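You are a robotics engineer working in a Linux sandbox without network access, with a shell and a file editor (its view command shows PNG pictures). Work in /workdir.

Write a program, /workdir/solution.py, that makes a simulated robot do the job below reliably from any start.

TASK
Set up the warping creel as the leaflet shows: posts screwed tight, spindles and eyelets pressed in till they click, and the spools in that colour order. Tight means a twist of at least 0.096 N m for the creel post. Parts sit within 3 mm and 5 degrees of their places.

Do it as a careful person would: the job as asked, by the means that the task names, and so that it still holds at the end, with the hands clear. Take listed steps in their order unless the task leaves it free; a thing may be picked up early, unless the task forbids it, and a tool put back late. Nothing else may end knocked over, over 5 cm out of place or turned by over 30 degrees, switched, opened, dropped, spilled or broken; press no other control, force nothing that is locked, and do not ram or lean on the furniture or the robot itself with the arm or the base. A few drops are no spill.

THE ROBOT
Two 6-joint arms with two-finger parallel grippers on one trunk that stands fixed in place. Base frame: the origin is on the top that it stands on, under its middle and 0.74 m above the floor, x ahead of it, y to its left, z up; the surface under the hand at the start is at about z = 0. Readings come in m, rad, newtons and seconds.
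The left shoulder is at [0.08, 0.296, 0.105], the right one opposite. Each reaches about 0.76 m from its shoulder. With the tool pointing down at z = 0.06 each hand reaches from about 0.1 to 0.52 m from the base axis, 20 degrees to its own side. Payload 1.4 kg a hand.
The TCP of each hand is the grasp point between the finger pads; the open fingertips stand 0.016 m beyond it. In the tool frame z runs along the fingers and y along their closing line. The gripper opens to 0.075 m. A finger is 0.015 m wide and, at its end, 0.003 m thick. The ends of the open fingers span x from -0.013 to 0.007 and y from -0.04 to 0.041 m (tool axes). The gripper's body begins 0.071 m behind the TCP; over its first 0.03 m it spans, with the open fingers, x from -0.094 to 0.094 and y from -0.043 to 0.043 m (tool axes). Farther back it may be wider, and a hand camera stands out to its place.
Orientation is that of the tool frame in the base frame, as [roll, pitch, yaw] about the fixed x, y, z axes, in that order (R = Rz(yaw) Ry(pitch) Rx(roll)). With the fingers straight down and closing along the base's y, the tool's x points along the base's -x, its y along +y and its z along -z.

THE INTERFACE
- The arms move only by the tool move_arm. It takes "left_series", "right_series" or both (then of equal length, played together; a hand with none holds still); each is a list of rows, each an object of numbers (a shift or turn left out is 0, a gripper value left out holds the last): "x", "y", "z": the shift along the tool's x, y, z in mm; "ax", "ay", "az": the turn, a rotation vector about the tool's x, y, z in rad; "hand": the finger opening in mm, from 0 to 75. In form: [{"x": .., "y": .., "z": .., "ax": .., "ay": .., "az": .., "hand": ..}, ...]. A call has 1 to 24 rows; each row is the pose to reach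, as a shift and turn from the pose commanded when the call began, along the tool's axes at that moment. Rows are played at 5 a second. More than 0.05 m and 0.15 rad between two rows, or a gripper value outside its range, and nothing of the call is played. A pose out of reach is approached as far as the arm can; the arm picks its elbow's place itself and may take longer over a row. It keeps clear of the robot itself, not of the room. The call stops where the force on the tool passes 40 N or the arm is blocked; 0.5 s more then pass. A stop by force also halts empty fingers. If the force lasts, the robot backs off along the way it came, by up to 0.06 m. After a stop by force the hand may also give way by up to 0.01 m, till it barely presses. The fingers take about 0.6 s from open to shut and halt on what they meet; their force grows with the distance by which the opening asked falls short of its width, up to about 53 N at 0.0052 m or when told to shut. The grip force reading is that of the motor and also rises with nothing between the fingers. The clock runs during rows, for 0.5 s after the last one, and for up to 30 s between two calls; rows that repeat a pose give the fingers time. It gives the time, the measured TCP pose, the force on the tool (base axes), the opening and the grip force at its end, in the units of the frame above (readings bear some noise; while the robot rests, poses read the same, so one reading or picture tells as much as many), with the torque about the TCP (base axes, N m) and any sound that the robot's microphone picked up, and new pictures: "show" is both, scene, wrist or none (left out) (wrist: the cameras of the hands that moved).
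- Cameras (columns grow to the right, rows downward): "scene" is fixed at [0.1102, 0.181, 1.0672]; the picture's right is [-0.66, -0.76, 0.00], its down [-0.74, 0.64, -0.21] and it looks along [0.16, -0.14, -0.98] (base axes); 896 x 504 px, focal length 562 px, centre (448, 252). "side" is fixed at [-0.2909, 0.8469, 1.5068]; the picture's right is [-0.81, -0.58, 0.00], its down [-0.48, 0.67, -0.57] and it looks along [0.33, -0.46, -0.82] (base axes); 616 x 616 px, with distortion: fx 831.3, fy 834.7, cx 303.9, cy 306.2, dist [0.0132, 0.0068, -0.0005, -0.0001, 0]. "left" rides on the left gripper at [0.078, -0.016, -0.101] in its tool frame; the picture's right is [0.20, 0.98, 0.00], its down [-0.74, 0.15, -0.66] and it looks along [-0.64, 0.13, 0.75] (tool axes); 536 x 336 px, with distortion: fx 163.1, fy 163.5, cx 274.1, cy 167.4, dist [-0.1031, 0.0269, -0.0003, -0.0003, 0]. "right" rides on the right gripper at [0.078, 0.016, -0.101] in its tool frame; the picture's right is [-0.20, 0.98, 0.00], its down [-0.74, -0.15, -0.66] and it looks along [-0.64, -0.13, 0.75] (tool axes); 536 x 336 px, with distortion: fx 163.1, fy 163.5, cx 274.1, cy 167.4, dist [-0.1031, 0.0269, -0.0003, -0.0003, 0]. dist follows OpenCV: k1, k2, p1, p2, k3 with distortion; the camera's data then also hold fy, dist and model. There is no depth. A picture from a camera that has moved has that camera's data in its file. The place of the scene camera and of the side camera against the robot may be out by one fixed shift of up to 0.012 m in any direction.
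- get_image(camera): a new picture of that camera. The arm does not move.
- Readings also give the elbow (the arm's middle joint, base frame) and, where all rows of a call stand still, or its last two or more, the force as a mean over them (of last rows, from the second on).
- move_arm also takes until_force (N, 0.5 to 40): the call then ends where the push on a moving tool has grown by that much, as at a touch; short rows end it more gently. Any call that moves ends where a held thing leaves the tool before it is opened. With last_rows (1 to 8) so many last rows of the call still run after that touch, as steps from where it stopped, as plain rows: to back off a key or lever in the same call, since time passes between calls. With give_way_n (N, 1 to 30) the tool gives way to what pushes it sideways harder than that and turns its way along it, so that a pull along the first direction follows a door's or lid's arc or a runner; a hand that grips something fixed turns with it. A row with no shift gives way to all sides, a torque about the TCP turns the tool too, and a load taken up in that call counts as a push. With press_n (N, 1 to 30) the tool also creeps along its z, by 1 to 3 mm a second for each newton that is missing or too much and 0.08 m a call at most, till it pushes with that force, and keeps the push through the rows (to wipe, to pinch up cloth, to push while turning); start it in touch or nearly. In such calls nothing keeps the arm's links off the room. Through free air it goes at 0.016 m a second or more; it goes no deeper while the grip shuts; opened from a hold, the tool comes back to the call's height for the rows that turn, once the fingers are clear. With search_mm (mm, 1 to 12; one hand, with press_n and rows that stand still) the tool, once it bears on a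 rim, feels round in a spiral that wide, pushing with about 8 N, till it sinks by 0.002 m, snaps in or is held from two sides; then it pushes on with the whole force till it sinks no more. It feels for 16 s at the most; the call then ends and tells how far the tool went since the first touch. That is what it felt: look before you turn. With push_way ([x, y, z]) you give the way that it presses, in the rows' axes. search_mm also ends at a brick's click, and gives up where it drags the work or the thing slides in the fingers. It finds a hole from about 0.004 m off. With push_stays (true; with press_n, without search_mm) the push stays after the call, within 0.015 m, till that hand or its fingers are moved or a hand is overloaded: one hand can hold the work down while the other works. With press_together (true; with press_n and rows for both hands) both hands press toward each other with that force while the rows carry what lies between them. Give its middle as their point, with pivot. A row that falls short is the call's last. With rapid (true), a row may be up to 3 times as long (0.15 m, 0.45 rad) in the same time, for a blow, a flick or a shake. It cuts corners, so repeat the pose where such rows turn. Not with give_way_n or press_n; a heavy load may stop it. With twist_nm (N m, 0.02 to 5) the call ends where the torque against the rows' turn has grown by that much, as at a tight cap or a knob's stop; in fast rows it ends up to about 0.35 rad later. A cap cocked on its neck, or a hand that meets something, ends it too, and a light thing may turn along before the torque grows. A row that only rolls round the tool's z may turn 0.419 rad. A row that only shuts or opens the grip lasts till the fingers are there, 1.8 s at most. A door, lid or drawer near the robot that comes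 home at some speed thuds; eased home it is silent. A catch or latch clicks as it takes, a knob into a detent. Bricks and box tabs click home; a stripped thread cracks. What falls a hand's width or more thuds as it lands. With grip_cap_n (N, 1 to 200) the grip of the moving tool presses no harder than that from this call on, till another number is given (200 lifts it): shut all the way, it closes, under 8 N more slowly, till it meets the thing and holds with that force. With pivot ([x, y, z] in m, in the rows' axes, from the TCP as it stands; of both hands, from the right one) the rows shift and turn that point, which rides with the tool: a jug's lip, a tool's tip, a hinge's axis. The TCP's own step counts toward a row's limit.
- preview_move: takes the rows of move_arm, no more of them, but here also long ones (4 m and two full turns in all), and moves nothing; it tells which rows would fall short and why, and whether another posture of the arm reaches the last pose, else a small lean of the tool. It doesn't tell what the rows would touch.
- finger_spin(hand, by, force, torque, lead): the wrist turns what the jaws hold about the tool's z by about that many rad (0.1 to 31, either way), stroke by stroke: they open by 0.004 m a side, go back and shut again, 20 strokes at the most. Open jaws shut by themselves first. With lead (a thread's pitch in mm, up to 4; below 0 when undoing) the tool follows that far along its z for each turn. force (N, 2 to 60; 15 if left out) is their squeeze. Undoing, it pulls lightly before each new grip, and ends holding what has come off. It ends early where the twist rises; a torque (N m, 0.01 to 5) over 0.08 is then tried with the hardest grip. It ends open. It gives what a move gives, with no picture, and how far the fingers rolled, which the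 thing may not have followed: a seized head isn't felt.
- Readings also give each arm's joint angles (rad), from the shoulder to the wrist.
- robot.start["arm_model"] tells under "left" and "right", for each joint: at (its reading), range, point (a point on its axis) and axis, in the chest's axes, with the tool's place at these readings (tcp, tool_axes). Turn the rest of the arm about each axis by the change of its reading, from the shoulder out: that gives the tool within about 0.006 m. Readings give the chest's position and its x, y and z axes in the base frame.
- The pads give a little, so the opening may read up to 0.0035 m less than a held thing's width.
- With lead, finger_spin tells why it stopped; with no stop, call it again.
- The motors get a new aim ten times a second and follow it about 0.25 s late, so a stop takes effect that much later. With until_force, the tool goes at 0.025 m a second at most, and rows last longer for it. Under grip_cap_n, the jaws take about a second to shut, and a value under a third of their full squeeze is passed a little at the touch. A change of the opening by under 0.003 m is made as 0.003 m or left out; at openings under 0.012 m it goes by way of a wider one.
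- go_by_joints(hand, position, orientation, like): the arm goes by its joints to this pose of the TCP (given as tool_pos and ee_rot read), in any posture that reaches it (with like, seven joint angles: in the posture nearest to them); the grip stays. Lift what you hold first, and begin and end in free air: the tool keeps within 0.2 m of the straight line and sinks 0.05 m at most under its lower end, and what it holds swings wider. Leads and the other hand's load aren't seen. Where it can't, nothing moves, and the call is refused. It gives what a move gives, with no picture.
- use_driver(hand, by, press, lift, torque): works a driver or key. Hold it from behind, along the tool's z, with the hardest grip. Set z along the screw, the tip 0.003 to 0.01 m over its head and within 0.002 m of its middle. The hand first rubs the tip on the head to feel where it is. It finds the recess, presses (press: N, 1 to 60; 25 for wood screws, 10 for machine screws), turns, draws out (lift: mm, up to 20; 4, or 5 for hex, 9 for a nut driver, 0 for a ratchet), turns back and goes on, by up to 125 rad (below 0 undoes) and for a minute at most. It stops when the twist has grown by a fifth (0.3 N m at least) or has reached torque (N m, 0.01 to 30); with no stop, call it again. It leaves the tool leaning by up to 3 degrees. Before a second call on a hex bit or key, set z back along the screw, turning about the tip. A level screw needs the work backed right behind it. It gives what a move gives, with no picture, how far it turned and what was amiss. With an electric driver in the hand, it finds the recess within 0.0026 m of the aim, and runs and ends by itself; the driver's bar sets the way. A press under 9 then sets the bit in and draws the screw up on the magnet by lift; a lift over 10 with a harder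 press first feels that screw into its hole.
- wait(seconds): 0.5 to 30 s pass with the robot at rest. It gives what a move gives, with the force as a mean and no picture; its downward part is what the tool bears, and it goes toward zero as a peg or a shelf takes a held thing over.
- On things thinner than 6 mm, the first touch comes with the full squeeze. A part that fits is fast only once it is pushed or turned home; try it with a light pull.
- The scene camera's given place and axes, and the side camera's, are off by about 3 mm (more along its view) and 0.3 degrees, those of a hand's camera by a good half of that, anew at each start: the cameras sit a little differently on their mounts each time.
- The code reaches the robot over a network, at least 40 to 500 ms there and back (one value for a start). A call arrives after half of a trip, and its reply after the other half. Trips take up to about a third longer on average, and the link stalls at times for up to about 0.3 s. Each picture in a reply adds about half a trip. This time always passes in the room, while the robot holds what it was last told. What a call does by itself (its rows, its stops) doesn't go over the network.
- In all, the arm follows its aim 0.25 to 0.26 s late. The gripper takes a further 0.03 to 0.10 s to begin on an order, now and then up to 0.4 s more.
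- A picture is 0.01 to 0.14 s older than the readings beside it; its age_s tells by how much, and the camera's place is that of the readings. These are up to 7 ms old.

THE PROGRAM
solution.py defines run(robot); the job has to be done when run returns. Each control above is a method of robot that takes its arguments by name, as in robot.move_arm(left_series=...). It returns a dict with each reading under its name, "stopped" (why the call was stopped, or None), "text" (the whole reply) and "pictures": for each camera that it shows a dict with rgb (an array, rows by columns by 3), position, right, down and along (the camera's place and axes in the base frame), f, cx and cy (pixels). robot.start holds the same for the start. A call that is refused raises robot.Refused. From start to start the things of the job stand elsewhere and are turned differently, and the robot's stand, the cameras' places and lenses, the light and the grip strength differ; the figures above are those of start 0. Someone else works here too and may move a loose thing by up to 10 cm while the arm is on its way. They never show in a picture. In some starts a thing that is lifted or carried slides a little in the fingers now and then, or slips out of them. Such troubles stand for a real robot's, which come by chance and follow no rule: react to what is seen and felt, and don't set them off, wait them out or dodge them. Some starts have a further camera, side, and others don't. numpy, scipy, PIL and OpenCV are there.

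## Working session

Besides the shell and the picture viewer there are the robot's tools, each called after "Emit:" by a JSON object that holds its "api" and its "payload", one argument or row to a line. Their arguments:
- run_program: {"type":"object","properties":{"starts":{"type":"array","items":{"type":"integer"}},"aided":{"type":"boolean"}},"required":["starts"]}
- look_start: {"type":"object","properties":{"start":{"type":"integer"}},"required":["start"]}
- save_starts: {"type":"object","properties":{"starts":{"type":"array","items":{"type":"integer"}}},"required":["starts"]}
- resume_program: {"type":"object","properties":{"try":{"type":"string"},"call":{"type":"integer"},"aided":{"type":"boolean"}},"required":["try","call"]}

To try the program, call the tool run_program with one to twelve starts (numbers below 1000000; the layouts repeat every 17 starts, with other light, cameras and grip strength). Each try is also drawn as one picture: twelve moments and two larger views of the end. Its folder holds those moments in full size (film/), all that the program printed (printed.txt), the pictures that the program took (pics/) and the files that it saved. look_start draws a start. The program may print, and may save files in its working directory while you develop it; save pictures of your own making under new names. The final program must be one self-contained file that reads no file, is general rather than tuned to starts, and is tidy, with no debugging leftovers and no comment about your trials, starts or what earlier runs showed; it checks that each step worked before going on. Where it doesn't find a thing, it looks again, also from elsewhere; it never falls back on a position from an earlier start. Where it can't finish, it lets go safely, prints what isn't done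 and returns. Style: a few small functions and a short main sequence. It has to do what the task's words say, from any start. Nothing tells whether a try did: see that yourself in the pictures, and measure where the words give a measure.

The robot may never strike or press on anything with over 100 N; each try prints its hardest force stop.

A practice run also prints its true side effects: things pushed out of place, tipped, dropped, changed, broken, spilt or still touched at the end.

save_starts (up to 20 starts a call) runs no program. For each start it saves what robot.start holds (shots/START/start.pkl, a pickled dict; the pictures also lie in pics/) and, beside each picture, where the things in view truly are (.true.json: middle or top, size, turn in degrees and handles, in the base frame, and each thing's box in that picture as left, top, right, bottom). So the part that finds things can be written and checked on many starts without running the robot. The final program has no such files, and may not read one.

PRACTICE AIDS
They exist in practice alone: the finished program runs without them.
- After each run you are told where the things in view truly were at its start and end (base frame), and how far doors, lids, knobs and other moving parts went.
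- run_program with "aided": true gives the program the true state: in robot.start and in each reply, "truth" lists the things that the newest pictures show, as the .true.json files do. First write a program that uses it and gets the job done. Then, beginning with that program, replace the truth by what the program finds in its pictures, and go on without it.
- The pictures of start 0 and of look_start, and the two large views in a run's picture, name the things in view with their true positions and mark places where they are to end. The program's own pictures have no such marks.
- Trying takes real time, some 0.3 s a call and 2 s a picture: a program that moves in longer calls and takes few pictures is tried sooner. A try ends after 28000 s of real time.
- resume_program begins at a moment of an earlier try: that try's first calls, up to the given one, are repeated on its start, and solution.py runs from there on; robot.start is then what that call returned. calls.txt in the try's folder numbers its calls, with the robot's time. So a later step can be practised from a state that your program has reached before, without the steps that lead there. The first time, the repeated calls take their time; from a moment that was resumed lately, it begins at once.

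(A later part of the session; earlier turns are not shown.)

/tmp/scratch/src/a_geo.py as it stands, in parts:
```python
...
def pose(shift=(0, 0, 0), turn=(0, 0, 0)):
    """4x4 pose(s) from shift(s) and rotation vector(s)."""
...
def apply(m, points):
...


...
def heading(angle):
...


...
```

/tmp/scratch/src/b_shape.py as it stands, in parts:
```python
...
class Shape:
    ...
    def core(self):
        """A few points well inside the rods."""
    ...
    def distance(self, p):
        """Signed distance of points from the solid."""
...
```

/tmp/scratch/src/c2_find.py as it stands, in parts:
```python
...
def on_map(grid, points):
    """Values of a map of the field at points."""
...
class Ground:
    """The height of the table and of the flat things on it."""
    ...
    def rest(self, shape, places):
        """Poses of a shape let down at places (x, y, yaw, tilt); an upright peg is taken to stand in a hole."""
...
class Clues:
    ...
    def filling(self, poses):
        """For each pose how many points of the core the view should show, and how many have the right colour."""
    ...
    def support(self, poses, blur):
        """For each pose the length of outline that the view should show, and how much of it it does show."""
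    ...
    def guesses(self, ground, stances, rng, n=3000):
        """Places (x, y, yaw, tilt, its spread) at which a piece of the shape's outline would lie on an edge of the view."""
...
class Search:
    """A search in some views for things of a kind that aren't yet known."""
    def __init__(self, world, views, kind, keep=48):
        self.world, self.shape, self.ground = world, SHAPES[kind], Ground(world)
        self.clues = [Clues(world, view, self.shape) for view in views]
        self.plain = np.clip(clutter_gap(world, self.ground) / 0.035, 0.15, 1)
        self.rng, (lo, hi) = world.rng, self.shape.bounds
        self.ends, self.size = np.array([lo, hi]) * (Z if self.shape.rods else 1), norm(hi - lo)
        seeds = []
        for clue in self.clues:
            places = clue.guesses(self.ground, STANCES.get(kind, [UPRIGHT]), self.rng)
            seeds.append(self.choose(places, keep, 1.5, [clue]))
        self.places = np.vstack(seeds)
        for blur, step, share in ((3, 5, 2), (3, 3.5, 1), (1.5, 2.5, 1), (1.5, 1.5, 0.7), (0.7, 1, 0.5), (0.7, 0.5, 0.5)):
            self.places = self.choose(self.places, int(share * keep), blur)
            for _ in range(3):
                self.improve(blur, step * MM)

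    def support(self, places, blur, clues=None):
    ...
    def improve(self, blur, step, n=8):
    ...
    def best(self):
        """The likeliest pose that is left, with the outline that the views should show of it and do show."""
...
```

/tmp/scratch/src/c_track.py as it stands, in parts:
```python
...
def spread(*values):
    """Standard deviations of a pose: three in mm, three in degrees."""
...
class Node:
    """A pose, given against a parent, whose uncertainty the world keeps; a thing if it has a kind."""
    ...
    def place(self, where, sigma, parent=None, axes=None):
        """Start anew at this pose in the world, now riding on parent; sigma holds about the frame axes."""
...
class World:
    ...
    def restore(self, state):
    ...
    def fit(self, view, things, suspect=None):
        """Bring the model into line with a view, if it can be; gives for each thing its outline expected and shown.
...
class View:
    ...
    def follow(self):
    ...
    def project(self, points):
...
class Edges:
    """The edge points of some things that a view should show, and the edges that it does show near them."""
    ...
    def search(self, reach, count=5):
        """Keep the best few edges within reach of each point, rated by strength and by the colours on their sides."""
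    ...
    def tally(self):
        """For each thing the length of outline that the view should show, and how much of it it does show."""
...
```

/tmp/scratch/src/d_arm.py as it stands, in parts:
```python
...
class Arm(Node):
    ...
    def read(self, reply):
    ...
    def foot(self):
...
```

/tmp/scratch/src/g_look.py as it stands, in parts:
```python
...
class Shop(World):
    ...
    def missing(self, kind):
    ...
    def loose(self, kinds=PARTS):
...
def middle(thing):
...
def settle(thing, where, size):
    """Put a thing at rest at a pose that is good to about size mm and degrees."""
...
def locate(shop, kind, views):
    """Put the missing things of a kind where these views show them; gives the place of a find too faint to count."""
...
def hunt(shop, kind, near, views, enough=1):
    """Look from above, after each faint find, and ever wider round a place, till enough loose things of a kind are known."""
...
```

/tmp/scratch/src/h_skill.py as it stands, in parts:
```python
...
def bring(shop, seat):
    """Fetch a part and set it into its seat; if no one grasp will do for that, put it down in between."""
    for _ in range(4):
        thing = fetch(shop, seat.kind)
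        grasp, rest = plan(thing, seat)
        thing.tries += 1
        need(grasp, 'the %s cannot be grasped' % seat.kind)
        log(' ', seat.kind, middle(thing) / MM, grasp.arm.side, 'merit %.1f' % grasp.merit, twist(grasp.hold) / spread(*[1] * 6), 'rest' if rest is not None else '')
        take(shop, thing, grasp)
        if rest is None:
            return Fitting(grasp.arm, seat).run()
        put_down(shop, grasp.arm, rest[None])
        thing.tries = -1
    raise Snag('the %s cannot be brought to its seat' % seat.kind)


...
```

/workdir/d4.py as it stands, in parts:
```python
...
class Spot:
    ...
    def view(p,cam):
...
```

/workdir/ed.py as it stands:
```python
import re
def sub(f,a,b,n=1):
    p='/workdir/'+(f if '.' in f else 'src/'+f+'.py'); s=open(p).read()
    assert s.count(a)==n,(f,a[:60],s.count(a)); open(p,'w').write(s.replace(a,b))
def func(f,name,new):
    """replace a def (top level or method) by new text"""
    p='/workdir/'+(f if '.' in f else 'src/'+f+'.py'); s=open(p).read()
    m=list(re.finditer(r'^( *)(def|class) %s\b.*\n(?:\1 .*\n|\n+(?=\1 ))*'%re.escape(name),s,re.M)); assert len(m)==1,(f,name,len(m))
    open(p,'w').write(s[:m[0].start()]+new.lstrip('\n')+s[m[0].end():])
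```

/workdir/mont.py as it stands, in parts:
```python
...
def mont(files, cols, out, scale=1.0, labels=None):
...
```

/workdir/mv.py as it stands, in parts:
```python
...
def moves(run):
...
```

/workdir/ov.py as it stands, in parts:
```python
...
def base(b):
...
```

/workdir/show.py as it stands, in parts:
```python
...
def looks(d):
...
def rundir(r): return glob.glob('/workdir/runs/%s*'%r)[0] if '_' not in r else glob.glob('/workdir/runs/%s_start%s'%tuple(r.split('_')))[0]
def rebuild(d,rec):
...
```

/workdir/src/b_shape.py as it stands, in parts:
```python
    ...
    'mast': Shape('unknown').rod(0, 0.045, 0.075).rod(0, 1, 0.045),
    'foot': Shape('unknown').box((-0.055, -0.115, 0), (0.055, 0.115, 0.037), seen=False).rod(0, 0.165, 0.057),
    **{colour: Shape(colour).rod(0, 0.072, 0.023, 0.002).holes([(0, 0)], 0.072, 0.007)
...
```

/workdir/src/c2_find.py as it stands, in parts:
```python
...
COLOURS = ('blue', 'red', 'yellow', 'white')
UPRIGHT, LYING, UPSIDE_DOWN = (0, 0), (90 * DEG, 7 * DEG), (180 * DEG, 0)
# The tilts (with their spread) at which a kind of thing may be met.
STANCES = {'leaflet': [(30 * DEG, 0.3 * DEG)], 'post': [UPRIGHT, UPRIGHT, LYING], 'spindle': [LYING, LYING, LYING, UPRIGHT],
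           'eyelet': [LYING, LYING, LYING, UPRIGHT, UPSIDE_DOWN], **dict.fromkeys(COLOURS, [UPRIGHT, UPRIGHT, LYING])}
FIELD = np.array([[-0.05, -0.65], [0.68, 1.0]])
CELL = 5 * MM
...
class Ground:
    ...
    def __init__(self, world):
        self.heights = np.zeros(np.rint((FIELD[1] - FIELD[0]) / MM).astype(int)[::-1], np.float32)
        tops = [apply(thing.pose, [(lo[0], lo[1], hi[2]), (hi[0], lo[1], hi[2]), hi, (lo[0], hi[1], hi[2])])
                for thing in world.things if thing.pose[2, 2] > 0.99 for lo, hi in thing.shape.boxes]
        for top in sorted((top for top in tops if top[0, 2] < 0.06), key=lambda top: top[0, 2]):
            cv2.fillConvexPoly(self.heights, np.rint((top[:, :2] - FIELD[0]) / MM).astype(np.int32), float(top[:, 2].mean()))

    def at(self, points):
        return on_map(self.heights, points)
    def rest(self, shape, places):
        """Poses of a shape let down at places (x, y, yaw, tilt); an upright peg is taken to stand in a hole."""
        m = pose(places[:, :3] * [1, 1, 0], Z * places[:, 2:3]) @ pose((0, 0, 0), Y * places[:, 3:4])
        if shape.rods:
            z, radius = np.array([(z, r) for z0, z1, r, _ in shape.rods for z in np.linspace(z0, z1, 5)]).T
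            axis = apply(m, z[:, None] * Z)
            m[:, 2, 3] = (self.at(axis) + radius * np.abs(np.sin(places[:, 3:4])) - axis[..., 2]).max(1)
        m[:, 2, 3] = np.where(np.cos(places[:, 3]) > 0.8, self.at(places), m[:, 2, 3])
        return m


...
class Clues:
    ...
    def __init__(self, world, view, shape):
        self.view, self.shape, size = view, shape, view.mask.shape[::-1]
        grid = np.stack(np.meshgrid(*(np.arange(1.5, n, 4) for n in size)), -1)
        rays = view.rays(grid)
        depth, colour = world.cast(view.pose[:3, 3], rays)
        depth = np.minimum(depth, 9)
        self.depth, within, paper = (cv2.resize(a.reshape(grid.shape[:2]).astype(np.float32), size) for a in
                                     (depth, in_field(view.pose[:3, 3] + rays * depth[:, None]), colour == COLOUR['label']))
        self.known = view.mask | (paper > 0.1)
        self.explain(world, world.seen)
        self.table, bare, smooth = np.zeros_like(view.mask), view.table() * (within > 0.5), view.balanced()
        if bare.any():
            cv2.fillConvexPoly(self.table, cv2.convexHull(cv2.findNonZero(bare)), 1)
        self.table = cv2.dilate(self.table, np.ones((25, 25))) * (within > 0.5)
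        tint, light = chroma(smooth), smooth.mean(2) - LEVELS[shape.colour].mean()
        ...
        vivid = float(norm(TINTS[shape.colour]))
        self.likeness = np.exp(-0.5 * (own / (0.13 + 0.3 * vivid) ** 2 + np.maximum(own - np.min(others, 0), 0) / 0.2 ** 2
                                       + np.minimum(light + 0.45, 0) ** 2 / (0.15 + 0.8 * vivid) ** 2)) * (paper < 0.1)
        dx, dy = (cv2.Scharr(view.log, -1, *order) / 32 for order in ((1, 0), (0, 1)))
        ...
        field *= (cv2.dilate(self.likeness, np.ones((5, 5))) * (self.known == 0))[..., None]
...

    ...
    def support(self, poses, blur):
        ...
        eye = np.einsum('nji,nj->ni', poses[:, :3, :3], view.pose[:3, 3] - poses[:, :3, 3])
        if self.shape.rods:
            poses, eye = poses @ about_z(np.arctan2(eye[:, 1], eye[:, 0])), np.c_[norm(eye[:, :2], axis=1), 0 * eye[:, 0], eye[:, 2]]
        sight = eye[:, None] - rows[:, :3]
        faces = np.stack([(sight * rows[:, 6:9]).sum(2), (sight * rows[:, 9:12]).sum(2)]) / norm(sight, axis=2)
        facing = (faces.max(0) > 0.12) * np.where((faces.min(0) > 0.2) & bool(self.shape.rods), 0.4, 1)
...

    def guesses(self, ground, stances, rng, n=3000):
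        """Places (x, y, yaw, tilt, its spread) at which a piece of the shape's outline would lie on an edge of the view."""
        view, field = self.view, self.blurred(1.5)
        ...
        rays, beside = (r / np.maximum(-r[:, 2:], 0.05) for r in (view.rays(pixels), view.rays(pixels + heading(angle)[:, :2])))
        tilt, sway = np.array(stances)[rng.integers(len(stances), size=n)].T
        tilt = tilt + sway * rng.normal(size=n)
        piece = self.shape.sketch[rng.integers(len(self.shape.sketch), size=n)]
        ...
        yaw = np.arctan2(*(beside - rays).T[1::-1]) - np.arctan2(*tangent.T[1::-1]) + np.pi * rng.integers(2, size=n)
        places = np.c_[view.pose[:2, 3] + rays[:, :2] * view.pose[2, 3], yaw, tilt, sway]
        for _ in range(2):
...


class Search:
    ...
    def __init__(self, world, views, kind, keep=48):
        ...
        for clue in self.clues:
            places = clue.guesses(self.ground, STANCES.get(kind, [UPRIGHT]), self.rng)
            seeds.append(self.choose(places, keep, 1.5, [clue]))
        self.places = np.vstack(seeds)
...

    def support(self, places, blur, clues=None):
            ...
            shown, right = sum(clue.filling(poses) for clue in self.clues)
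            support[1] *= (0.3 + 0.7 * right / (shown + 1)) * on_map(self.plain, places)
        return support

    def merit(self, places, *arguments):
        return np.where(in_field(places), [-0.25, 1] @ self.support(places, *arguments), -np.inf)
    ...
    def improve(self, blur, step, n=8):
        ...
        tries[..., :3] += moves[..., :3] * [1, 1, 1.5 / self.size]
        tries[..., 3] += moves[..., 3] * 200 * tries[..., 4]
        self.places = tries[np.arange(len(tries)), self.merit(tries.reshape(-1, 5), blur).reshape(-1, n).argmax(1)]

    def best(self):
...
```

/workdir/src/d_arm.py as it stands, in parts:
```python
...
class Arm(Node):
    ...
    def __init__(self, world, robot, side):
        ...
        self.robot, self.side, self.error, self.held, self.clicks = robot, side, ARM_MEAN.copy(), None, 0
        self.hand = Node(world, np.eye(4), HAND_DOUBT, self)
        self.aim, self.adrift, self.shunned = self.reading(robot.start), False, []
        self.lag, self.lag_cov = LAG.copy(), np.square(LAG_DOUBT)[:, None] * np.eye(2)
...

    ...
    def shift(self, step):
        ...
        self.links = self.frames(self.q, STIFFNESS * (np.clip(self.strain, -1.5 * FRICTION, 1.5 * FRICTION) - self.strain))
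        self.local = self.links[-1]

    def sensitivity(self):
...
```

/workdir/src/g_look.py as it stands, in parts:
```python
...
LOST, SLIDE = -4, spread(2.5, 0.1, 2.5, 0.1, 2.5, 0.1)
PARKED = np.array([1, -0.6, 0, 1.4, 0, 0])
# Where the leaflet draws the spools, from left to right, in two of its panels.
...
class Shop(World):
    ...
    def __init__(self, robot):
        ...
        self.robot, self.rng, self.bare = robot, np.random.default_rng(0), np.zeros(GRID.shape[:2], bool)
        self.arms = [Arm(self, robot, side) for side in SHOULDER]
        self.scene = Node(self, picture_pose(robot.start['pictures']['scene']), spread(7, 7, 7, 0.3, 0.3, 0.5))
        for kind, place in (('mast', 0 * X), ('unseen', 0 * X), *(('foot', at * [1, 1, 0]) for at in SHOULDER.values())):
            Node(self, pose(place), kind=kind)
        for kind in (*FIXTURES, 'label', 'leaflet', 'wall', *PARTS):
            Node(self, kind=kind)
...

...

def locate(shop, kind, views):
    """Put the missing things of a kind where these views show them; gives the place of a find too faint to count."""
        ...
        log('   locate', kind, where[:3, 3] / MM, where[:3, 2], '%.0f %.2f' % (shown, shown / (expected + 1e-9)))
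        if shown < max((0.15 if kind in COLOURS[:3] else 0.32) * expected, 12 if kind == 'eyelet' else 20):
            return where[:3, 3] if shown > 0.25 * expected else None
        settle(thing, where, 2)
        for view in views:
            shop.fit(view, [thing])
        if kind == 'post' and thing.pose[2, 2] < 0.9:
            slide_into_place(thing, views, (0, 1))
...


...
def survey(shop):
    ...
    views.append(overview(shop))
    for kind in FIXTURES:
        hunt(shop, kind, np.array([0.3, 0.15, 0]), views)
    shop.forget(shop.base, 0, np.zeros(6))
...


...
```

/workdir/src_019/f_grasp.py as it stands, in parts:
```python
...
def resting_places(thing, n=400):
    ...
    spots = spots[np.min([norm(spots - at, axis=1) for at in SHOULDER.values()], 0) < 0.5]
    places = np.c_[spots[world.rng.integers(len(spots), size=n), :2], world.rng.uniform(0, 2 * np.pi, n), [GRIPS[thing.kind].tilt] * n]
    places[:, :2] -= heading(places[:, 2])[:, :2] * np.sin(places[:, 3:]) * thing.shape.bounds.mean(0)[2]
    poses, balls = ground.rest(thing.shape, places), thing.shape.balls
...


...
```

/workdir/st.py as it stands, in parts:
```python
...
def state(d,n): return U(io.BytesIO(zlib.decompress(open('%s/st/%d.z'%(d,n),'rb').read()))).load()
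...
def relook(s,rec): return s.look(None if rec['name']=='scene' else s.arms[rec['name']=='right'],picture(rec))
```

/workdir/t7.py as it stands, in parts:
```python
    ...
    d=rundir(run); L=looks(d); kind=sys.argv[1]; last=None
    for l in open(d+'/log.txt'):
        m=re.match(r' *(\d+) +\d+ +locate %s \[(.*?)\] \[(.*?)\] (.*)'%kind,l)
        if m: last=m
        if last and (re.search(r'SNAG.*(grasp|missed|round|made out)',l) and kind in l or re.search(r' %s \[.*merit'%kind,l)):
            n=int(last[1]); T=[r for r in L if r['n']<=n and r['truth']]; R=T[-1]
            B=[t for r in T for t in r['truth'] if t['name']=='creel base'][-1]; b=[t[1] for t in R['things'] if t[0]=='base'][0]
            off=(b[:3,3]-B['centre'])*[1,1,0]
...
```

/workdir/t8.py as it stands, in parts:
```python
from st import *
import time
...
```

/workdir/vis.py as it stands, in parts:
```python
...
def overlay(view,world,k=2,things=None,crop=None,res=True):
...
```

```bash
cd /workdir; export OMP_NUM_THREADS=1; cat > b1.py <<'E'
"""benchmark: close-view locate against the truth"""
from st import *
import re,a_geo,time
out=[]; a_geo.log.out=lambda *w: out.append(w)
kind=sys.argv[1]; stats=[]
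def patch(s):
    s.__dict__.setdefault('phantoms',[])
    for a in s.arms:
        if not hasattr(a,'plinth'): a.plinth=[n for n in s.nodes if n.kind=='foot'][a.side=='right']
    return s
for run in sys.argv[2:]:
    run,*only=run.split(':'); d=rundir(run); L=looks(d); ns=[]; last=None
    for l in open(d+'/log.txt'):
        if re.search(r' %s \[.*merit'%kind,l) or ('cannot be grasped' in l and kind in l and 'SNAG' in l): ns.append(int(l[:4]))
    for n in (map(int,only) if only else sorted(set(ns))):
        i=max(i for i,r in enumerate(L) if r['n']<=n); r1,r2=L[i-1],L[i]
        if 'scene' in (r1['name'],r2['name']): continue
        s=patch(state(d,r2['n'])); v1=rebuild(d,r1)[1]; v1.camera=None; v2=relook(s,r2)
        B=[t for r in L[:i+1] for t in r['truth'] or [] if t['name']=='creel base'][-1]; off=(s.base.pose[:3,3]-B['centre'])*[1,1,0]
        U=[t for r in L[i-3:i+1][::-1] for t in r['truth'] or [] if kind in t['name'] and 'board' not in t['name'] and t['centre'][2]<.15]
        aim=lambda p: norm(v2.project(p)-v2.centre-[0,-70])+norm(v1.project(p)-v1.centre-[0,-70])
        if not s.loose([kind]) or not U: continue
        th=min(s.loose([kind]),key=lambda t:aim(middle(t))); spot=middle(th); th.known=False; before=set(s.loose([kind])); out.clear(); t0=time.time()
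        locate(s,kind,[v1,v2]); new=[t for t in s.loose([kind]) if t not in before]
        near=min(U,key=lambda u:round(norm(u['centre']+off-spot),3)); real=norm(near['centre']+off-spot)<.04
        txt=''; got=False
        for t,o in zip(new,[o for o in out if 'locate' in o[0]]):
            u=min(U,key=lambda u:round(norm(u['centre']+off-middle(t)),3)); e=(middle(t)-off-u['centre'])/MM; et=np.arccos(np.clip(t.pose[2,2],-1,1))/DEG-u['tilt']
            if u is near and real: got=True; stats.append((norm(e[:2]),abs(e[2]),abs(et)))
            txt+=' | %s %s dt %.0f (%d)'%(o[-1],e.round().astype(int),et,u['tilt'])
            if norm(e)>25: stats.append((-1,0,0))
        if real and not got: stats.append((99,0,0)); txt+=' MISS %s'%[o for o in out if 'locate' in o[0]][-1][-1]
        if os.environ.get('V') or 'MISS' in txt or not real or any(x[0]>3 or x[0]<0 or x[1]>2.5 or x[2]>12 for x in stats[-len(new):]): print(run,n,(spot/MM).round().astype(int),'' if real else 'PHANTOM',txt,flush=True)
S=np.array(stats); g=S[(S[:,0]>=0)&(S[:,0]<99)]
print('n',len(S),'miss',(S[:,0]==99).sum(),'false',(S[:,0]<0).sum(),'bad',((g[:,0]>3)|(g[:,1]>2.5)|(g[:,2]>12)).sum(),'median',np.median(g,0),'90%',np.percentile(g,90,0))
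E
sed -i 's/^from st import \*/from st import *\nimport os/' b1.py
(python b1.py eyelet 022_52 022_53 022_56 022_57 022_58 022_59 021_34 021_39 021_44 021_45 > /tmp/e0.txt 2>&1 &  python b1.py spindle 022_51 022_52 022_53 022_56 022_57 022_58 022_59 > /tmp/s0.txt 2>&1; wait); cut -c1-200 /tmp/e0.txt /tmp/s0.txt
```

```text
022_52 813 [177  -4  23]   | 14 0.44 [ 1 -1 -3] dt 8 (77)
022_52 817 [189 -82  25]   | 26 0.59 [ 1  0 13] dt 180 (0)
022_52 946 [174 138   9]   | 24 0.51 [ 2 -1  2] dt 17 (90)
022_52 1029 [189 -82  37]   | 22 0.56 [ 1 -1 13] dt 180 (0)
022_52 1130 [189 -82  37]   | 24 0.56 [ 0  0 13] dt 179 (0)
022_52 1134 [182  -6  20]   | 20 0.51 [ 0  0 -3] dt 1 (77)
022_53 724 [ 235 -177   25]   | 22 0.69 [ 3 -2  0] dt 0 (0)
022_53 736 [ 236 -179   25]   | 26 0.55 [ 2 -2 14] dt 180 (0)
022_53 760 [ 316 -132   18]   | 23 0.44 [ 2 -1 -1] dt -1 (90) | 21 0.42 [2 0 0] dt 4 (90) | 19 0.44 [2 1 0] dt 6 (74)
022_53 859 [ 272 -244   17]   | 22 0.48 [3 1 2] dt 12 (90)
022_53 928 [297 -97  16]   | 21 0.42 [-5  0  3] dt 90 (90)
022_53 1103 [237 179   6]   | 28 0.60 [-1 -1  0] dt -15 (90)
022_56 657 [275 114   9]   | 30 0.69 [ 0 -1 -1] dt -0 (90) | 15 0.39 [ 0 -3 -1] dt -15 (90)
022_56 961 [230 107   9]   | 15 0.44 [ 1 -1 -1] dt -13 (90)
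022_56 1275 [445 421   9]   | 26 0.61 [-1  1  0] dt 16 (74)
022_57 728 [180 202   8]   | 25 0.48 [ 0 -6  4] dt 105 (74)
022_57 732 [181 202  13]   | 22 0.53 [0 0 1] dt 12 (74)
022_57 823 [255  34  17]   | 16 0.39 [1 0 0] dt 3 (90) | 14 0.41 [2 0 0] dt 0 (0)
022_57 867 [224 -30  25]   | 14 0.48 [ 3 -1  0] dt 0 (0)
022_58 768 [ 261 -160   17]   | 24 0.57 [ 1 -4  0] dt 5 (90)
022_59 720 [ 269 -225   16]   | 23 0.51 [ 1 -1 -1] dt -13 (90)
021_45 1067 [ 277 -185   17]   | 21 0.48 [1 0 0] dt -19 (90)
n 53 miss 0 false 0 bad 19 median [1.2 0.8 5.9] 90% [ 2.9  3.2 75.8]
022_51 327 [151 306  26]   | 25 0.36 [18  2  9] dt 9 (96)
022_51 407 [170 319  17]   | 26 0.40 [27 -2  7] dt 6 (96)
022_51 422 [166 364  22]   | 24 0.36 [23  2  8] dt 8 (96)
022_51 436 [169 363  18]   | 24 0.37 [24  1  9] dt 6 (96)
022_51 514 [171 307  19]   | 23 0.34 [22 -1 13] dt 14 (96)
022_51 518 [166 310  24]   | 24 0.36 [28 -3  9] dt 8 (96)
022_51 633 [139 309  29]   | 27 0.35 [ 1 -4 18] dt -32 (96)
022_51 662 [139 311  30]   | 25 0.33 [ 1 -2 18] dt -29 (96)
022_51 666 [141 312  29]   | 36 0.47 [ 3 -2 18] dt -31 (96)
022_52 328 [316 648  19]   | 54 0.77 [0 1 0] dt 0 (87) | 25 0.37 [-91 -32   5] dt 4 (87)
022_52 375 [223 615  21] PHANTOM  | 24 0.34 [-187  104    6] dt -9 (95)
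022_52 387 [219 615  25] PHANTOM  | 28 0.41 [-192  101    0] dt -0 (95)
022_52 398 [214 612  19] PHANTOM  | 26 0.38 [-192  101    1] dt 1 (95)
022_52 416 [214 611  20] PHANTOM  | 20 0.33 [-193  109    6] dt -10 (95)
022_52 428 [215 617  25] PHANTOM  | 26 0.40 [-197  108    1] dt 1 (95)
022_52 454 [409 512  18]   | 38 0.52 [0 4 0] dt -1 (95)
022_53 309 [376 600  18]   | 56 0.73 [-3  2  1] dt 0 (86)
022_53 405 [433 602  10]   | 61 0.81 [-4  1 -1] dt 1 (95)
n 62 miss 0 false 10 bad 13 median [1.4 0.8 1. ] 90% [21.4  8.8  8.2]
```

```bash
cd /workdir; export OMP_NUM_THREADS=1; cat > t10.py <<'E'
from st import *
d=rundir('022_51'); L=looks(d); n=407
i=max(i for i,r in enumerate(L) if r['n']<=n); r1,r2=L[i-1],L[i]
s=state(d,r2['n']); v1=rebuild(d,r1)[1]; v1.camera=None; v2=relook(s,r2)
B=[t for r in L[:i+1] for t in r['truth'] or [] if t['name']=='creel base'][-1]; off=(s.base.pose[:3,3]-B['centre'])*[1,1,0]; print(off/MM)
for t in s.loose(['spindle']): t.known=False
S=Search(s,[v1,v2],'spindle'); print(S.best())
yaw=(77+90)*DEG; c=np.array([.151,.321,0])+off-heading(yaw)*.038
pl=np.array([[c[0],c[1],yaw,96*DEG,3*DEG]]); print(S.ground.rest(S.shape,pl)[0,:3,3]/MM,S.support(pl,.7).T,on_map(S.plain,pl),[c.filling(S.ground.rest(S.shape,pl)).T for c in S.clues])
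S.places=np.repeat(pl,20,0)
for blur,step in ((1.5,2),(.7,1),(.7,.5)):
    for _ in range(4): S.improve(blur,step*MM)
b=S.best(); print(b[0][:3,3]/MM,b[0][:3,2],b[1:])
th=s.missing('spindle')[0]; m=S.ground.rest(S.shape,pl)[0]; print(m[:3,3]/MM); m[2,3]=.0145; th.place(m,np.zeros(6))
mont([overlay(v,s,3,crop=[*(v.project(c)-70).clip(0),*(v.project(c)-70).clip(0)+140]) for v in (v1,v2)],2,'v/m.png')
E
python t10.py
```

```text
[-1.6 -0.2 -0. ]
(array([[ 0.2, -0.2, -1. ,  0.2],
       [-0. , -1. ,  0.2,  0.3],
       [-1. ,  0. , -0.2,  0. ],
       [ 0. ,  0. ,  0. ,  1. ]]), np.float64(63.94717487308429), np.float64(25.774199530335242))
[186.4 312.2  52.7] [[66.5  7.1]] [1.] [array([[9. , 5.9]]), array([[9. , 6.4]])]
[206.6 308.8  29.9] [-1.   0.2 -0.2] (np.float64(64.93755662594094), np.float64(20.85833530095137))
[186.4 312.2  52.7]
```

```bash
cd /workdir; export OMP_NUM_THREADS=1; PYTHONPATH=.:$PYTHONPATH python - <<'E'
from ed import *
# foot rides with the arm
sub('b_shape',"box((-0.055, -0.115, 0), (0.055, 0.115, 0.037), seen=False).rod(0, 0.165, 0.057)","box((-0.042, -0.107, 0), (0.042, 0.107, 0.033), seen=False).rod(0, 0.05, 0.044).rod(0.05, 0.165, 0.057)")
sub('d_arm',"        self.hand = Node(world, np.eye(4), HAND_DOUBT, self)\n","        self.hand, self.plinth = Node(world, np.eye(4), HAND_DOUBT, self), Node(world, np.eye(4), kind='foot')\n")
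sub('d_arm',"        self.local = self.links[-1]\n","        self.local, self.plinth.local = self.links[-1], self.foot() @ pose(SHOULDER[self.side] * [1, 1, 0])\n")
sub('g_look',"""        for kind, place in (('mast', 0 * X), ('unseen', 0 * X), *(('foot', at * [1, 1, 0]) for at in SHOULDER.values())):
            Node(self, pose(place), kind=kind)
""","""        for kind in ('mast', 'unseen'):
            Node(self, np.eye(4), kind=kind)
""")
sub('g_look',"        self.arms = [Arm(self, robot, side) for side in SHOULDER]\n","        self.arms, self.phantoms = [Arm(self, robot, side) for side in SHOULDER], []\n")
# stances
sub('c2_find',"""UPRIGHT, LYING, UPSIDE_DOWN = (0, 0), (90 * DEG, 7 * DEG), (180 * DEG, 0)
# The tilts (with their spread) at which a kind of thing may be met.
STANCES = {'leaflet': [(30 * DEG, 0.3 * DEG)], 'post': [UPRIGHT, UPRIGHT, LYING], 'spindle': [LYING, LYING, LYING, UPRIGHT],
           'eyelet': [LYING, LYING, LYING, UPRIGHT, UPSIDE_DOWN], **dict.fromkeys(COLOURS, [UPRIGHT, UPRIGHT, LYING])}
""","""# The tilts at which a kind of thing may be met, each with its spread (both in degrees) and its weight.
UPRIGHT, LYING = (0, 0, 1), (90, 7, 1)
STANCES = {'leaflet': [(30, 0.3, 1)], 'post': [UPRIGHT, UPRIGHT, LYING], 'spindle': [LYING, LYING, LYING, UPRIGHT],
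           'eyelet': [(90, 0.3, 1), (90, 0.3, 1), (74, 0.3, 1), (74, 0.3, 1), (80, 7, 0.85), (0, 0, 1.1), (180, 0, 0.65)],
           **dict.fromkeys(COLOURS, [UPRIGHT, UPRIGHT, LYING])}
""")
sub('c2_find',"for thing in world.things if thing.pose[2, 2] > 0.99","for thing in world.seen if thing.pose[2, 2] > 0.99")
sub('c2_find',"""float(top[:, 2].mean()))
""","""float(top[:, 2].mean()))
        self.limits = cv2.erode(self.heights, np.ones((5, 5))), cv2.dilate(self.heights, np.ones((13, 13)))
""")
sub('c2_find',"""        \"\"\"Poses of a shape let down at places (x, y, yaw, tilt); an upright peg is taken to stand in a hole.\"\"\"
""","""        \"\"\"Poses of a shape let down at places (x, y, yaw, tilt, perch); an upright peg is taken to stand in a hole.

        Beside a step in the ground, the perch tells how far up that step a rod lies, from 0 to 1.\"\"\"
""")
sub('c2_find',"""            m[:, 2, 3] = (self.at(axis) + radius * np.abs(np.sin(places[:, 3:4])) - axis[..., 2]).max(1)
""","""            low, high = ((on_map(limit, axis) + radius * np.abs(np.sin(places[:, 3:4])) - axis[..., 2]).max(1) for limit in self.limits)
            m[:, 2, 3] = low + places[:, 4].clip(0, 1) * (high - low)
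""")
sub('c2_find',"Places (x, y, yaw, tilt, its spread) at which a piece of the shape's outline would lie on an edge of the view.","Places, with the spread and weight of their stance, at which a piece of the outline lies on an edge of the view.")
sub('c2_find',"""        tilt, sway = np.array(stances)[rng.integers(len(stances), size=n)].T
""","""        tilt, sway, weight = (np.array(stances)[rng.integers(len(stances), size=n)] * [DEG, DEG, 1]).T
""")
sub('c2_find',"view.pose[2, 3], yaw, tilt, sway]","view.pose[2, 3], yaw, tilt, rng.uniform(-0.3, 0.7, n), sway, weight]")
sub('c2_find',"""            places = clue.guesses(self.ground, STANCES.get(kind, [UPRIGHT]), self.rng)
""","""            places = clue.guesses(self.ground, STANCES.get(kind, [UPRIGHT]), self.rng, 3000 if self.shape.rods else 6000)
""")
sub('c2_find',"def guesses(self, ground, stances, rng, n=3000)","def guesses(self, ground, stances, rng, n)")
sub('c2_find',"""on_map(self.plain, places)
""","""on_map(self.plain, places) * places[:, 6]
""")
sub('c2_find',"""        tries[..., 3] += moves[..., 3] * 200 * tries[..., 4]
        self.places = tries[np.arange(len(tries)), self.merit(tries.reshape(-1, 5), blur).reshape(-1, n).argmax(1)]
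""","""        tries[..., 3] += moves[..., 3] * 200 * tries[..., 5]
        tries[..., 4] = (tries[..., 4] + moves[..., 4] * 120).clip(0, 1)
        self.places = tries[np.arange(len(tries)), self.merit(np.vstack(tries), blur).reshape(-1, n).argmax(1)]
""")
sub('c2_find',"""        self.likeness = np.exp(-0.5 * (own /""","""        keenness = 0.5 if shape.rods else 0.25
        self.likeness = np.exp(-keenness * (own /""")
sub('c2_find',"""                                       + np.minimum(light""","""                                            + np.minimum(light""")
sub('c2_find',"""        if self.shape.rods:
            for thing in self.world.seen:
                merit[(thing.shape.distance(apply(inv(thing.pose) @ poses, self.shape.core[-3:])) < -MM).any(1)] = -np.inf
""","""        for thing in self.world.seen if self.shape.rods else []:
            merit[(thing.shape.distance(apply(inv(thing.pose) @ poses, self.shape.core[-3:])) < -MM).any(1)] = -np.inf
""")
sub('c2_find',"""        return support

    def merit""","""        for shape, spot in self.world.phantoms:
            support[1, norm(apply(poses, self.ends.mean(0)) - spot, axis=1) < 0.2 * self.size] *= 0.7 if shape is self.shape else 1
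        return support

    def merit""")
sub('f_grasp',"[GRIPS[thing.kind].tilt] * n]\n    places[:, :2] -= heading(places[:, 2])[:, :2] * np.sin(places[:, 3:])","[GRIPS[thing.kind].tilt] * n, np.ones(n)]\n    places[:, :2] -= heading(places[:, 2])[:, :2] * np.sin(places[:, 3:4])")
sub('g_look',"""        if shown < max((0.15 if kind in COLOURS[:3] else 0.32) * expected, 12 if kind == 'eyelet' else 20):""","""        if shown < max(PLAIN.get(kind, 0.32) * expected, 12 if kind == 'eyelet' else 20):""")
sub('g_look',"PARKED = ","""# The share of its outline that a find has to show, where that isn't the usual one.
PLAIN = {**dict.fromkeys(FIXTURES, 0.42), **dict.fromkeys(('blue', 'red', 'yellow'), 0.15)}
PARKED = """)
sub('g_look',"    for kind in FIXTURES:\n        hunt(","    for kind in FIXTURES[::-1]:\n        hunt(")
E
(python b1.py eyelet 022_52 022_53 022_56 022_57 022_58 022_59 021_34 021_39 021_44 021_45 > /tmp/e1.txt 2>&1 &  python b1.py spindle 022_51 022_52 022_53 022_56 022_57 022_58 022_59 > /tmp/s1.txt 2>&1; wait); cut -c1-200 /tmp/e1.txt /tmp/s1.txt
```

```text
022_52 813 [177  -4  23]   | 13 0.44 [ 1 -1 -3] dt 13 (77)
022_52 946 [174 138   9]   | 25 0.55 [ 0  1 -1] dt -16 (90)
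022_52 1035 [ 76 127  10]   | 24 0.60 [1 0 1] dt -15 (90)
022_52 1134 [182  -6  20]   | 18 0.46 [ 0  0 -3] dt -2 (77)
022_53 724 [ 235 -177   25]   | 24 0.76 [ 3 -2  0] dt 0 (0)
022_53 736 [ 236 -179   25]   | 21 0.66 [ 3 -2  0] dt 0 (0)
022_53 760 [ 316 -132   18]   | 22 0.48 [ 2 -2  0] dt -16 (90) | 21 0.46 [ 2 -1 -1] dt 0 (90) | 19 0.46 [2 0 0] dt 1 (74)
022_53 859 [ 272 -244   17]   | 21 0.51 [ 2 -2  0] dt -15 (90)
022_53 928 [297 -97  16]   | 16 0.49 [ -4   0 -11] dt -90 (90)
022_53 1103 [237 179   6]   | 28 0.60 [-1 -1  0] dt -15 (90)
022_56 657 [275 114   9]   | 26 0.63 [ 1 -1  0] dt -16 (90) | 15 0.39 [-1 -2 -1] dt -16 (90)
022_56 678 [366  25  17]   | 23 0.46 [ 0 -1  0] dt 0 (90) | 13 0.44 [  3   4 -10] dt -90 (90)
022_56 772 [333 -15  17]   | 24 0.54 [ 0 -1 -1] dt -16 (90)
022_56 961 [230 107   9]   | 16 0.45 [ 1 -1 -1] dt -16 (90)
022_57 823 [255  34  17]   | 15 0.44 [3 0 0] dt 0 (0) | 16 0.39 [ 2 -1  3] dt -16 (90)
022_58 751 [ 226 -137   17]   | 22 0.48 [ 3  0 -1] dt -16 (90)
022_58 768 [ 261 -160   17]   | 25 0.58 [ 1 -3 -1] dt 0 (90)
022_59 669 [ 300 -170   18]   | 21 0.46 [-1 -1  1] dt -16 (90)
022_59 720 [ 269 -225   16]   | 23 0.52 [ 2 -1  1] dt -16 (90)
022_59 830 [ 311 -364   19]   | 15 0.38 [0 1 2] dt -17 (91)
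021_45 747 [246 -32   9]   | 25 0.56 [ 0  1 -1] dt -15 (90)
021_45 860 [457 177  10]   | 25 0.59 [1 1 0] dt 15 (74)
n 53 miss 0 false 0 bad 21 median [1.1 0.5 0.6] 90% [ 2.8  2.  15.9]
022_51 436 [169 363  18]   | 47 0.68 [1 1 0] dt 1 (96) MISS 47 0.68
022_52 328 [316 648  19]   | 54 0.75 [ 0  1 -1] dt 2 (87) | 25 0.37 [-91 -32   5] dt 4 (87)
022_52 375 [223 615  21] PHANTOM  | 25 0.34 [-192  105    1] dt -2 (95)
022_52 387 [219 615  25] PHANTOM  | 29 0.42 [-192  101    2] dt -3 (95)
022_52 398 [214 612  19] PHANTOM  | 25 0.37 [-195  101    1] dt 1 (95)
022_52 416 [214 611  20] PHANTOM 
022_52 428 [215 617  25] PHANTOM  | 26 0.40 [-194  108    1] dt -2 (95)
022_52 454 [409 512  18]   | 35 0.48 [0 3 1] dt -3 (95)
022_53 309 [376 600  18]   | 56 0.73 [-3  2  1] dt 0 (86)
022_53 405 [433 602  10]   | 61 0.81 [-4  1 -1] dt 1 (95)
022_57 435 [482 582  19]   | 32 0.45 [-1  0  5] dt 7 (95)
022_58 289 [326 640  19]   | 51 0.67 [-3  1  3] dt -6 (87)
n 57 miss 1 false 5 bad 6 median [1.2 0.6 0.8] 90% [2.7 1.6 2.6]
```

```bash
cd /workdir; export OMP_NUM_THREADS=1; python - <<'E'
s=open('b1.py').read()
s=s[:s.index("        locate(s,kind")]+'''
        near=min(U,key=lambda u:round(norm(u['centre']+off-spot),3))
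        if near['tilt'] not in (74,90,91): continue
        S=Search(s,[v1,v2],kind); P=S.ground.rest(S.shape,S.places); m=S.merit(S.places,.7); m[(norm(P[:,:3,3]-spot,axis=1)>.012)|(abs(P[:,2,2])>.6)]=-99
        p0=S.places[m.argmax()]; res=[]
        for tilt in (90,74):
            S.places=np.repeat(p0[None],10,0); S.places[:,3]=tilt*DEG; S.places[:,5]=0; S.places[:,6]=1
            for step in (1,1,.5,.5,.3): S.improve(.7,step*MM)
            mm=S.merit(S.places,.7); w=S.ground.rest(S.shape,S.places)[mm.argmax()]
            st=s.state(); th.place(w,spread(1,1,.3,0,0,3),axes=pose(w[:3,3]))
            for v in (v1,v2): s.fit(v,[th])
            t=sum(Edges(s,v,[th]).tally()[0] for v in (v1,v2)); s.restore(st); v2.follow()
            res+=[mm.max(),t[1],t[0]]
        print(run,n,near['tilt'],'search %.2f'%(res[0]-res[3]),'edges %.2f'%(res[1]-res[4]-.2*(res[2]-res[5])),np.round(res,1),flush=True)
'''
open('b2.py','w').write(s)
E
(python b2.py eyelet 022_52 022_53 022_56 022_57 > /tmp/a.txt 2>&1 & python b2.py eyelet 022_58 022_59 021_34 021_39 021_44 021_45 > /tmp/b.txt 2>&1; wait); cat /tmp/a.txt /tmp/b.txt | sort -k3,3n -k5,5n | cut -c1-100
```

```text
022_56 1203 74 search -5.71 edges -4.26 [13.9 15.9 35.7 19.6 20.1 35.7]
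021_45 860 74 search -4.82 edges -5.19 [14.5 15.7 34.5 19.3 21.1 35.4]
022_57 728 74 search -4.35 edges -4.51 [ 9.6 16.8 34.1 13.9 21.7 35.9]
021_45 1118 74 search -4.17 edges -4.30 [12.8 16.8 39.3 17.  20.9 38.2]
022_57 732 74 search -3.87 edges -1.68 [11.1 19.  35.7 15.  20.6 35.2]
022_56 978 74 search -3.19 edges -4.61 [12.  15.6 33.9 15.2 20.8 37.1]
022_56 1275 74 search -3.03 edges -5.85 [15.5 17.9 39.3 18.6 23.1 36. ]
021_45 1063 74 search -2.82 edges -3.96 [ 9.3 10.  34.2 12.2 13.2 30.5]
022_53 877 74 search -2.34 edges -4.96 [ 9.3 12.5 35.7 11.7 17.3 35.1]
022_53 760 74 search -1.75 edges -5.91 [ 9.7 14.7 46.  11.4 19.9 42.7]
022_59 720 90 search -1.26 edges 6.01 [10.8 19.  35.4 12.1 13.  35.7]
022_52 1035 90 search -0.16 edges 4.74 [13.9 25.1 40.8 14.1 19.5 36.8]
022_53 1103 90 search 0.11 edges 9.02 [16.3 21.4 36.3 16.2 12.3 35.9]
022_57 823 90 search 0.45 edges 0.07 [ 6.5 16.7 35.5  6.  16.5 34.4]
022_59 788 90 search 0.67 edges 6.91 [ 5.5 17.4 34.9  4.8 10.4 34.2]
022_53 713 90 search 0.93 edges 4.97 [14.9 20.  35.6 14.  14.7 33.8]
022_56 961 90 search 1.08 edges 5.05 [ 8.2 22.4 37.1  7.1 16.8 34.5]
022_52 946 90 search 1.09 edges 7.83 [14.8 22.1 35.1 13.7 14.3 35. ]
021_45 747 90 search 1.11 edges 5.54 [15.3 22.1 36.8 14.2 16.3 35.6]
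022_53 1039 90 search 1.22 edges 1.44 [ 9.4 13.7 36.1  8.2 11.9 34. ]
022_57 938 90 search 1.24 edges 2.80 [ 6.1 15.9 37.1  4.9 12.9 36. ]
021_45 949 90 search 1.37 edges 7.58 [11.3 21.1 34.9  9.9 13.5 34.8]
022_52 714 90 search 1.68 edges 6.52 [12.7 20.3 32.5 11.  14.3 35.1]
022_53 859 90 search 1.70 edges 5.46 [12.4 21.  35.2 10.7 15.4 34.5]
022_52 963 90 search 1.84 edges 4.63 [12.5 22.4 35.6 10.7 17.6 34.8]
022_52 1016 90 search 1.92 edges 5.83 [10.5 24.5 39.1  8.6 18.  35.7]
022_58 768 90 search 2.06 edges 1.88 [14.6 19.9 38.9 12.6 17.4 35.7]
022_58 751 90 search 2.08 edges 9.84 [12.5 21.1 33.6 10.5 11.4 34.3]
022_53 941 90 search 2.24 edges 4.76 [15.2 18.8 35.9 12.9 13.8 34.6]
022_56 869 90 search 2.26 edges 5.24 [17.2 22.4 39.9 14.9 16.5 36.8]
022_53 928 90 search 2.35 edges 3.47 [ 9.5 13.  36.6  7.2  9.5 36.4]
022_56 1390 90 search 2.40 edges 7.16 [12.1 17.2 36.3  9.7  9.6 34.3]
022_56 772 90 search 2.55 edges 10.21 [15.7 21.9 37.4 13.2 11.6 36.6]
022_52 844 90 search 2.72 edges 10.71 [11.1 19.  34.5  8.4  8.2 34.1]
022_52 822 90 search 2.79 edges 5.58 [ 8.8 18.7 33.9  6.  13.  32.9]
021_45 1067 90 search 2.83 edges 1.48 [12.7 16.4 35.9  9.9 14.4 33.4]
022_56 678 90 search 3.05 edges 6.51 [ 8.8 21.4 35.5  5.8 14.3 32.5]
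021_45 770 90 search 3.06 edges 7.40 [18.1 23.5 37.3 15.1 16.  37.1]
022_59 669 90 search 3.22 edges 4.93 [13.7 20.8 32.8 10.5 15.8 32.8]
022_56 657 90 search 3.50 edges 5.18 [19.4 23.3 39.9 15.9 17.4 36.4]
022_56 1061 90 search 4.01 edges 7.52 [11.6 22.  36.4  7.6 14.4 36.2]
022_56 1159 90 search 6.13 edges 4.04 [18.5 20.9 38.5 12.4 16.1 35. ]
022_59 830 91 search 1.39 edges 1.92 [ 6.7 18.6 35.9  5.3 15.9 32.4]
```

```bash
cd /workdir; export OMP_NUM_THREADS=1; PYTHONPATH=.:$PYTHONPATH python - <<'E'
from ed import *
sub('c2_find',"""            for _ in range(3):
                self.improve(blur, step * MM)
""","""            for _ in range(3):
                self.places = self.improved(self.places, blur, step * MM)
""")
func('c2_find','improve','''    def improved(self, places, blur, step, n=8):
        tries, rng = np.repeat(places[:, None], n, 1), self.rng
        slide = heading(tries[:, 1, 2] + np.pi / 2 * rng.integers(2, size=len(tries)))[:, :2]
        tries[:, 1, :2] += slide * rng.normal(size=(len(tries), 1)) * 0.15 * self.size
        moves = rng.normal(size=tries.shape) * step * (np.arange(n) > 1)[:, None]
        tries[..., :3] += moves[..., :3] * [1, 1, 1.5 / self.size]
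        tries[..., 3] += moves[..., 3] * 200 * tries[..., 5]
        tries[..., 4] = (tries[..., 4] + moves[..., 4] * 120).clip(0, 1)
        return tries[np.arange(len(tries)), self.merit(np.vstack(tries), blur).reshape(-1, n).argmax(1)]

    def rivals(self, where, n=24):
        """For each stance the best pose about this one, and the stance's weight."""
        for tilt, sway, weight in sorted(set(self.stances)):
            yaw, middle = np.arange(n) * 2 * np.pi / n, apply(where, self.ends.mean(0))
            spots = middle - heading(yaw) * np.sin(tilt * DEG) * self.ends.mean(0)[2]
            places = np.c_[spots[:, :2], yaw, np.tile([tilt * DEG, 0.3, sway * DEG, weight], (n, 1))]
            for blur, step in [(1.5, 2)] * 3 + [(0.7, 1)] * 3 + [(0.7, 0.5)] * 2:
                places = self.improved(places, blur, step * MM)
            yield self.ground.rest(self.shape, places)[self.merit(places, 0.7).argmax()], weight
''')
sub('c2_find',"self.world, self.shape, self.ground = world, SHAPES[kind], Ground(world)","self.world, self.shape, self.ground, self.stances = world, SHAPES[kind], Ground(world), STANCES.get(kind, [UPRIGHT])")
sub('c2_find',"clue.guesses(self.ground, STANCES.get(kind, [UPRIGHT]), self.rng","clue.guesses(self.ground, self.stances, self.rng")
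sub('g_look',"""        settle(thing, where, 2)
        for view in views:
            shop.fit(view, [thing])
        if kind""","""        if kind == 'eyelet':
            where = max(search.rivals(where), key=lambda rival: trial(thing, views, *rival))[0]
        refit(thing, views, where)
        if kind""")
sub('g_look',"def locate(",'''def refit(thing, views, where):
    settle(thing, where, 1.5)
    for view in views:
        thing.world.fit(view, [thing])


def trial(thing, views, where, weight):
    """How well views agree with a thing that is fitted to them from this pose on."""
    before = thing.world.state()
    refit(thing, views, where)
    expected, shown = sum(Edges(thing.world, view, [thing]).tally()[0] for view in views)
    thing.world.restore(before)
    return np.sqrt(weight) * shown - 0.2 * expected


def locate(''')
E
sed -n '/def best/,$p' src/c2_find.py | head -20; grep -n "def improve" src/*.py; time (python b1.py eyelet 022_52 022_53 022_56  > /tmp/e1.txt 2>&1 &  python b1.py eyelet 022_57 022_58 022_59 021_34 021_39 021_44 021_45 > /tmp/e2.txt 2>&1; wait); cut -c1-200 /tmp/e1.txt /tmp/e2.txt
```

```text
    def best(self):
        """The likeliest pose that is left, with the outline that the views should show of it and do show."""
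        for clue in self.clues:
            clue.explain(self.world, [thing for thing in self.world.things if thing.shape is self.shape])
        poses, merit = self.ground.rest(self.shape, self.places), self.merit(self.places, 0.7)
        for thing in self.world.seen if self.shape.rods else []:
            merit[(thing.shape.distance(apply(inv(thing.pose) @ poses, self.shape.core[-3:])) < -MM).any(1)] = -np.inf
        i = merit.argmax()
        return poses[i], *self.support(self.places[i:i + 1], 0.7)[:, 0] * np.isfinite(merit[i])
src/c2_find.py:208:    def improved(self, places, blur, step, n=8):
022_53 736 [ 236 -179   25]   | 21 0.66 [ 3 -2  0] dt 0 (0)
022_53 760 [ 316 -132   18]   | 22 0.48 [ 2 -2  0] dt -16 (90) | 21 0.46 [ 2 -1 -1] dt -0 (90) | 19 0.46 [2 0 0] dt -0 (74)
022_53 1039 [292 -95  20]   | 19 0.48 [-1 -1  0] dt -15 (90)
n 34 miss 0 false 0 bad 2 median [0.9 0.5 0.2] 90% [2.1 1.2 0.9]
022_57 732 [181 202  13]   | 27 0.57 [0 0 1] dt 16 (74)
022_57 823 [255  34  17]   | 15 0.44 [2 0 0] dt 0 (0) | 16 0.39 [ 1 -1  1] dt -0 (90)
022_58 768 [ 261 -160   17]   | 25 0.58 [ 1 -3 -1] dt -0 (90)
n 19 miss 0 false 0 bad 2 median [0.9 0.6 0.2] 90% [2.5 1.1 2.2]
real	1m31.001s
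user	2m20.062s
sys	0m0.812s
```

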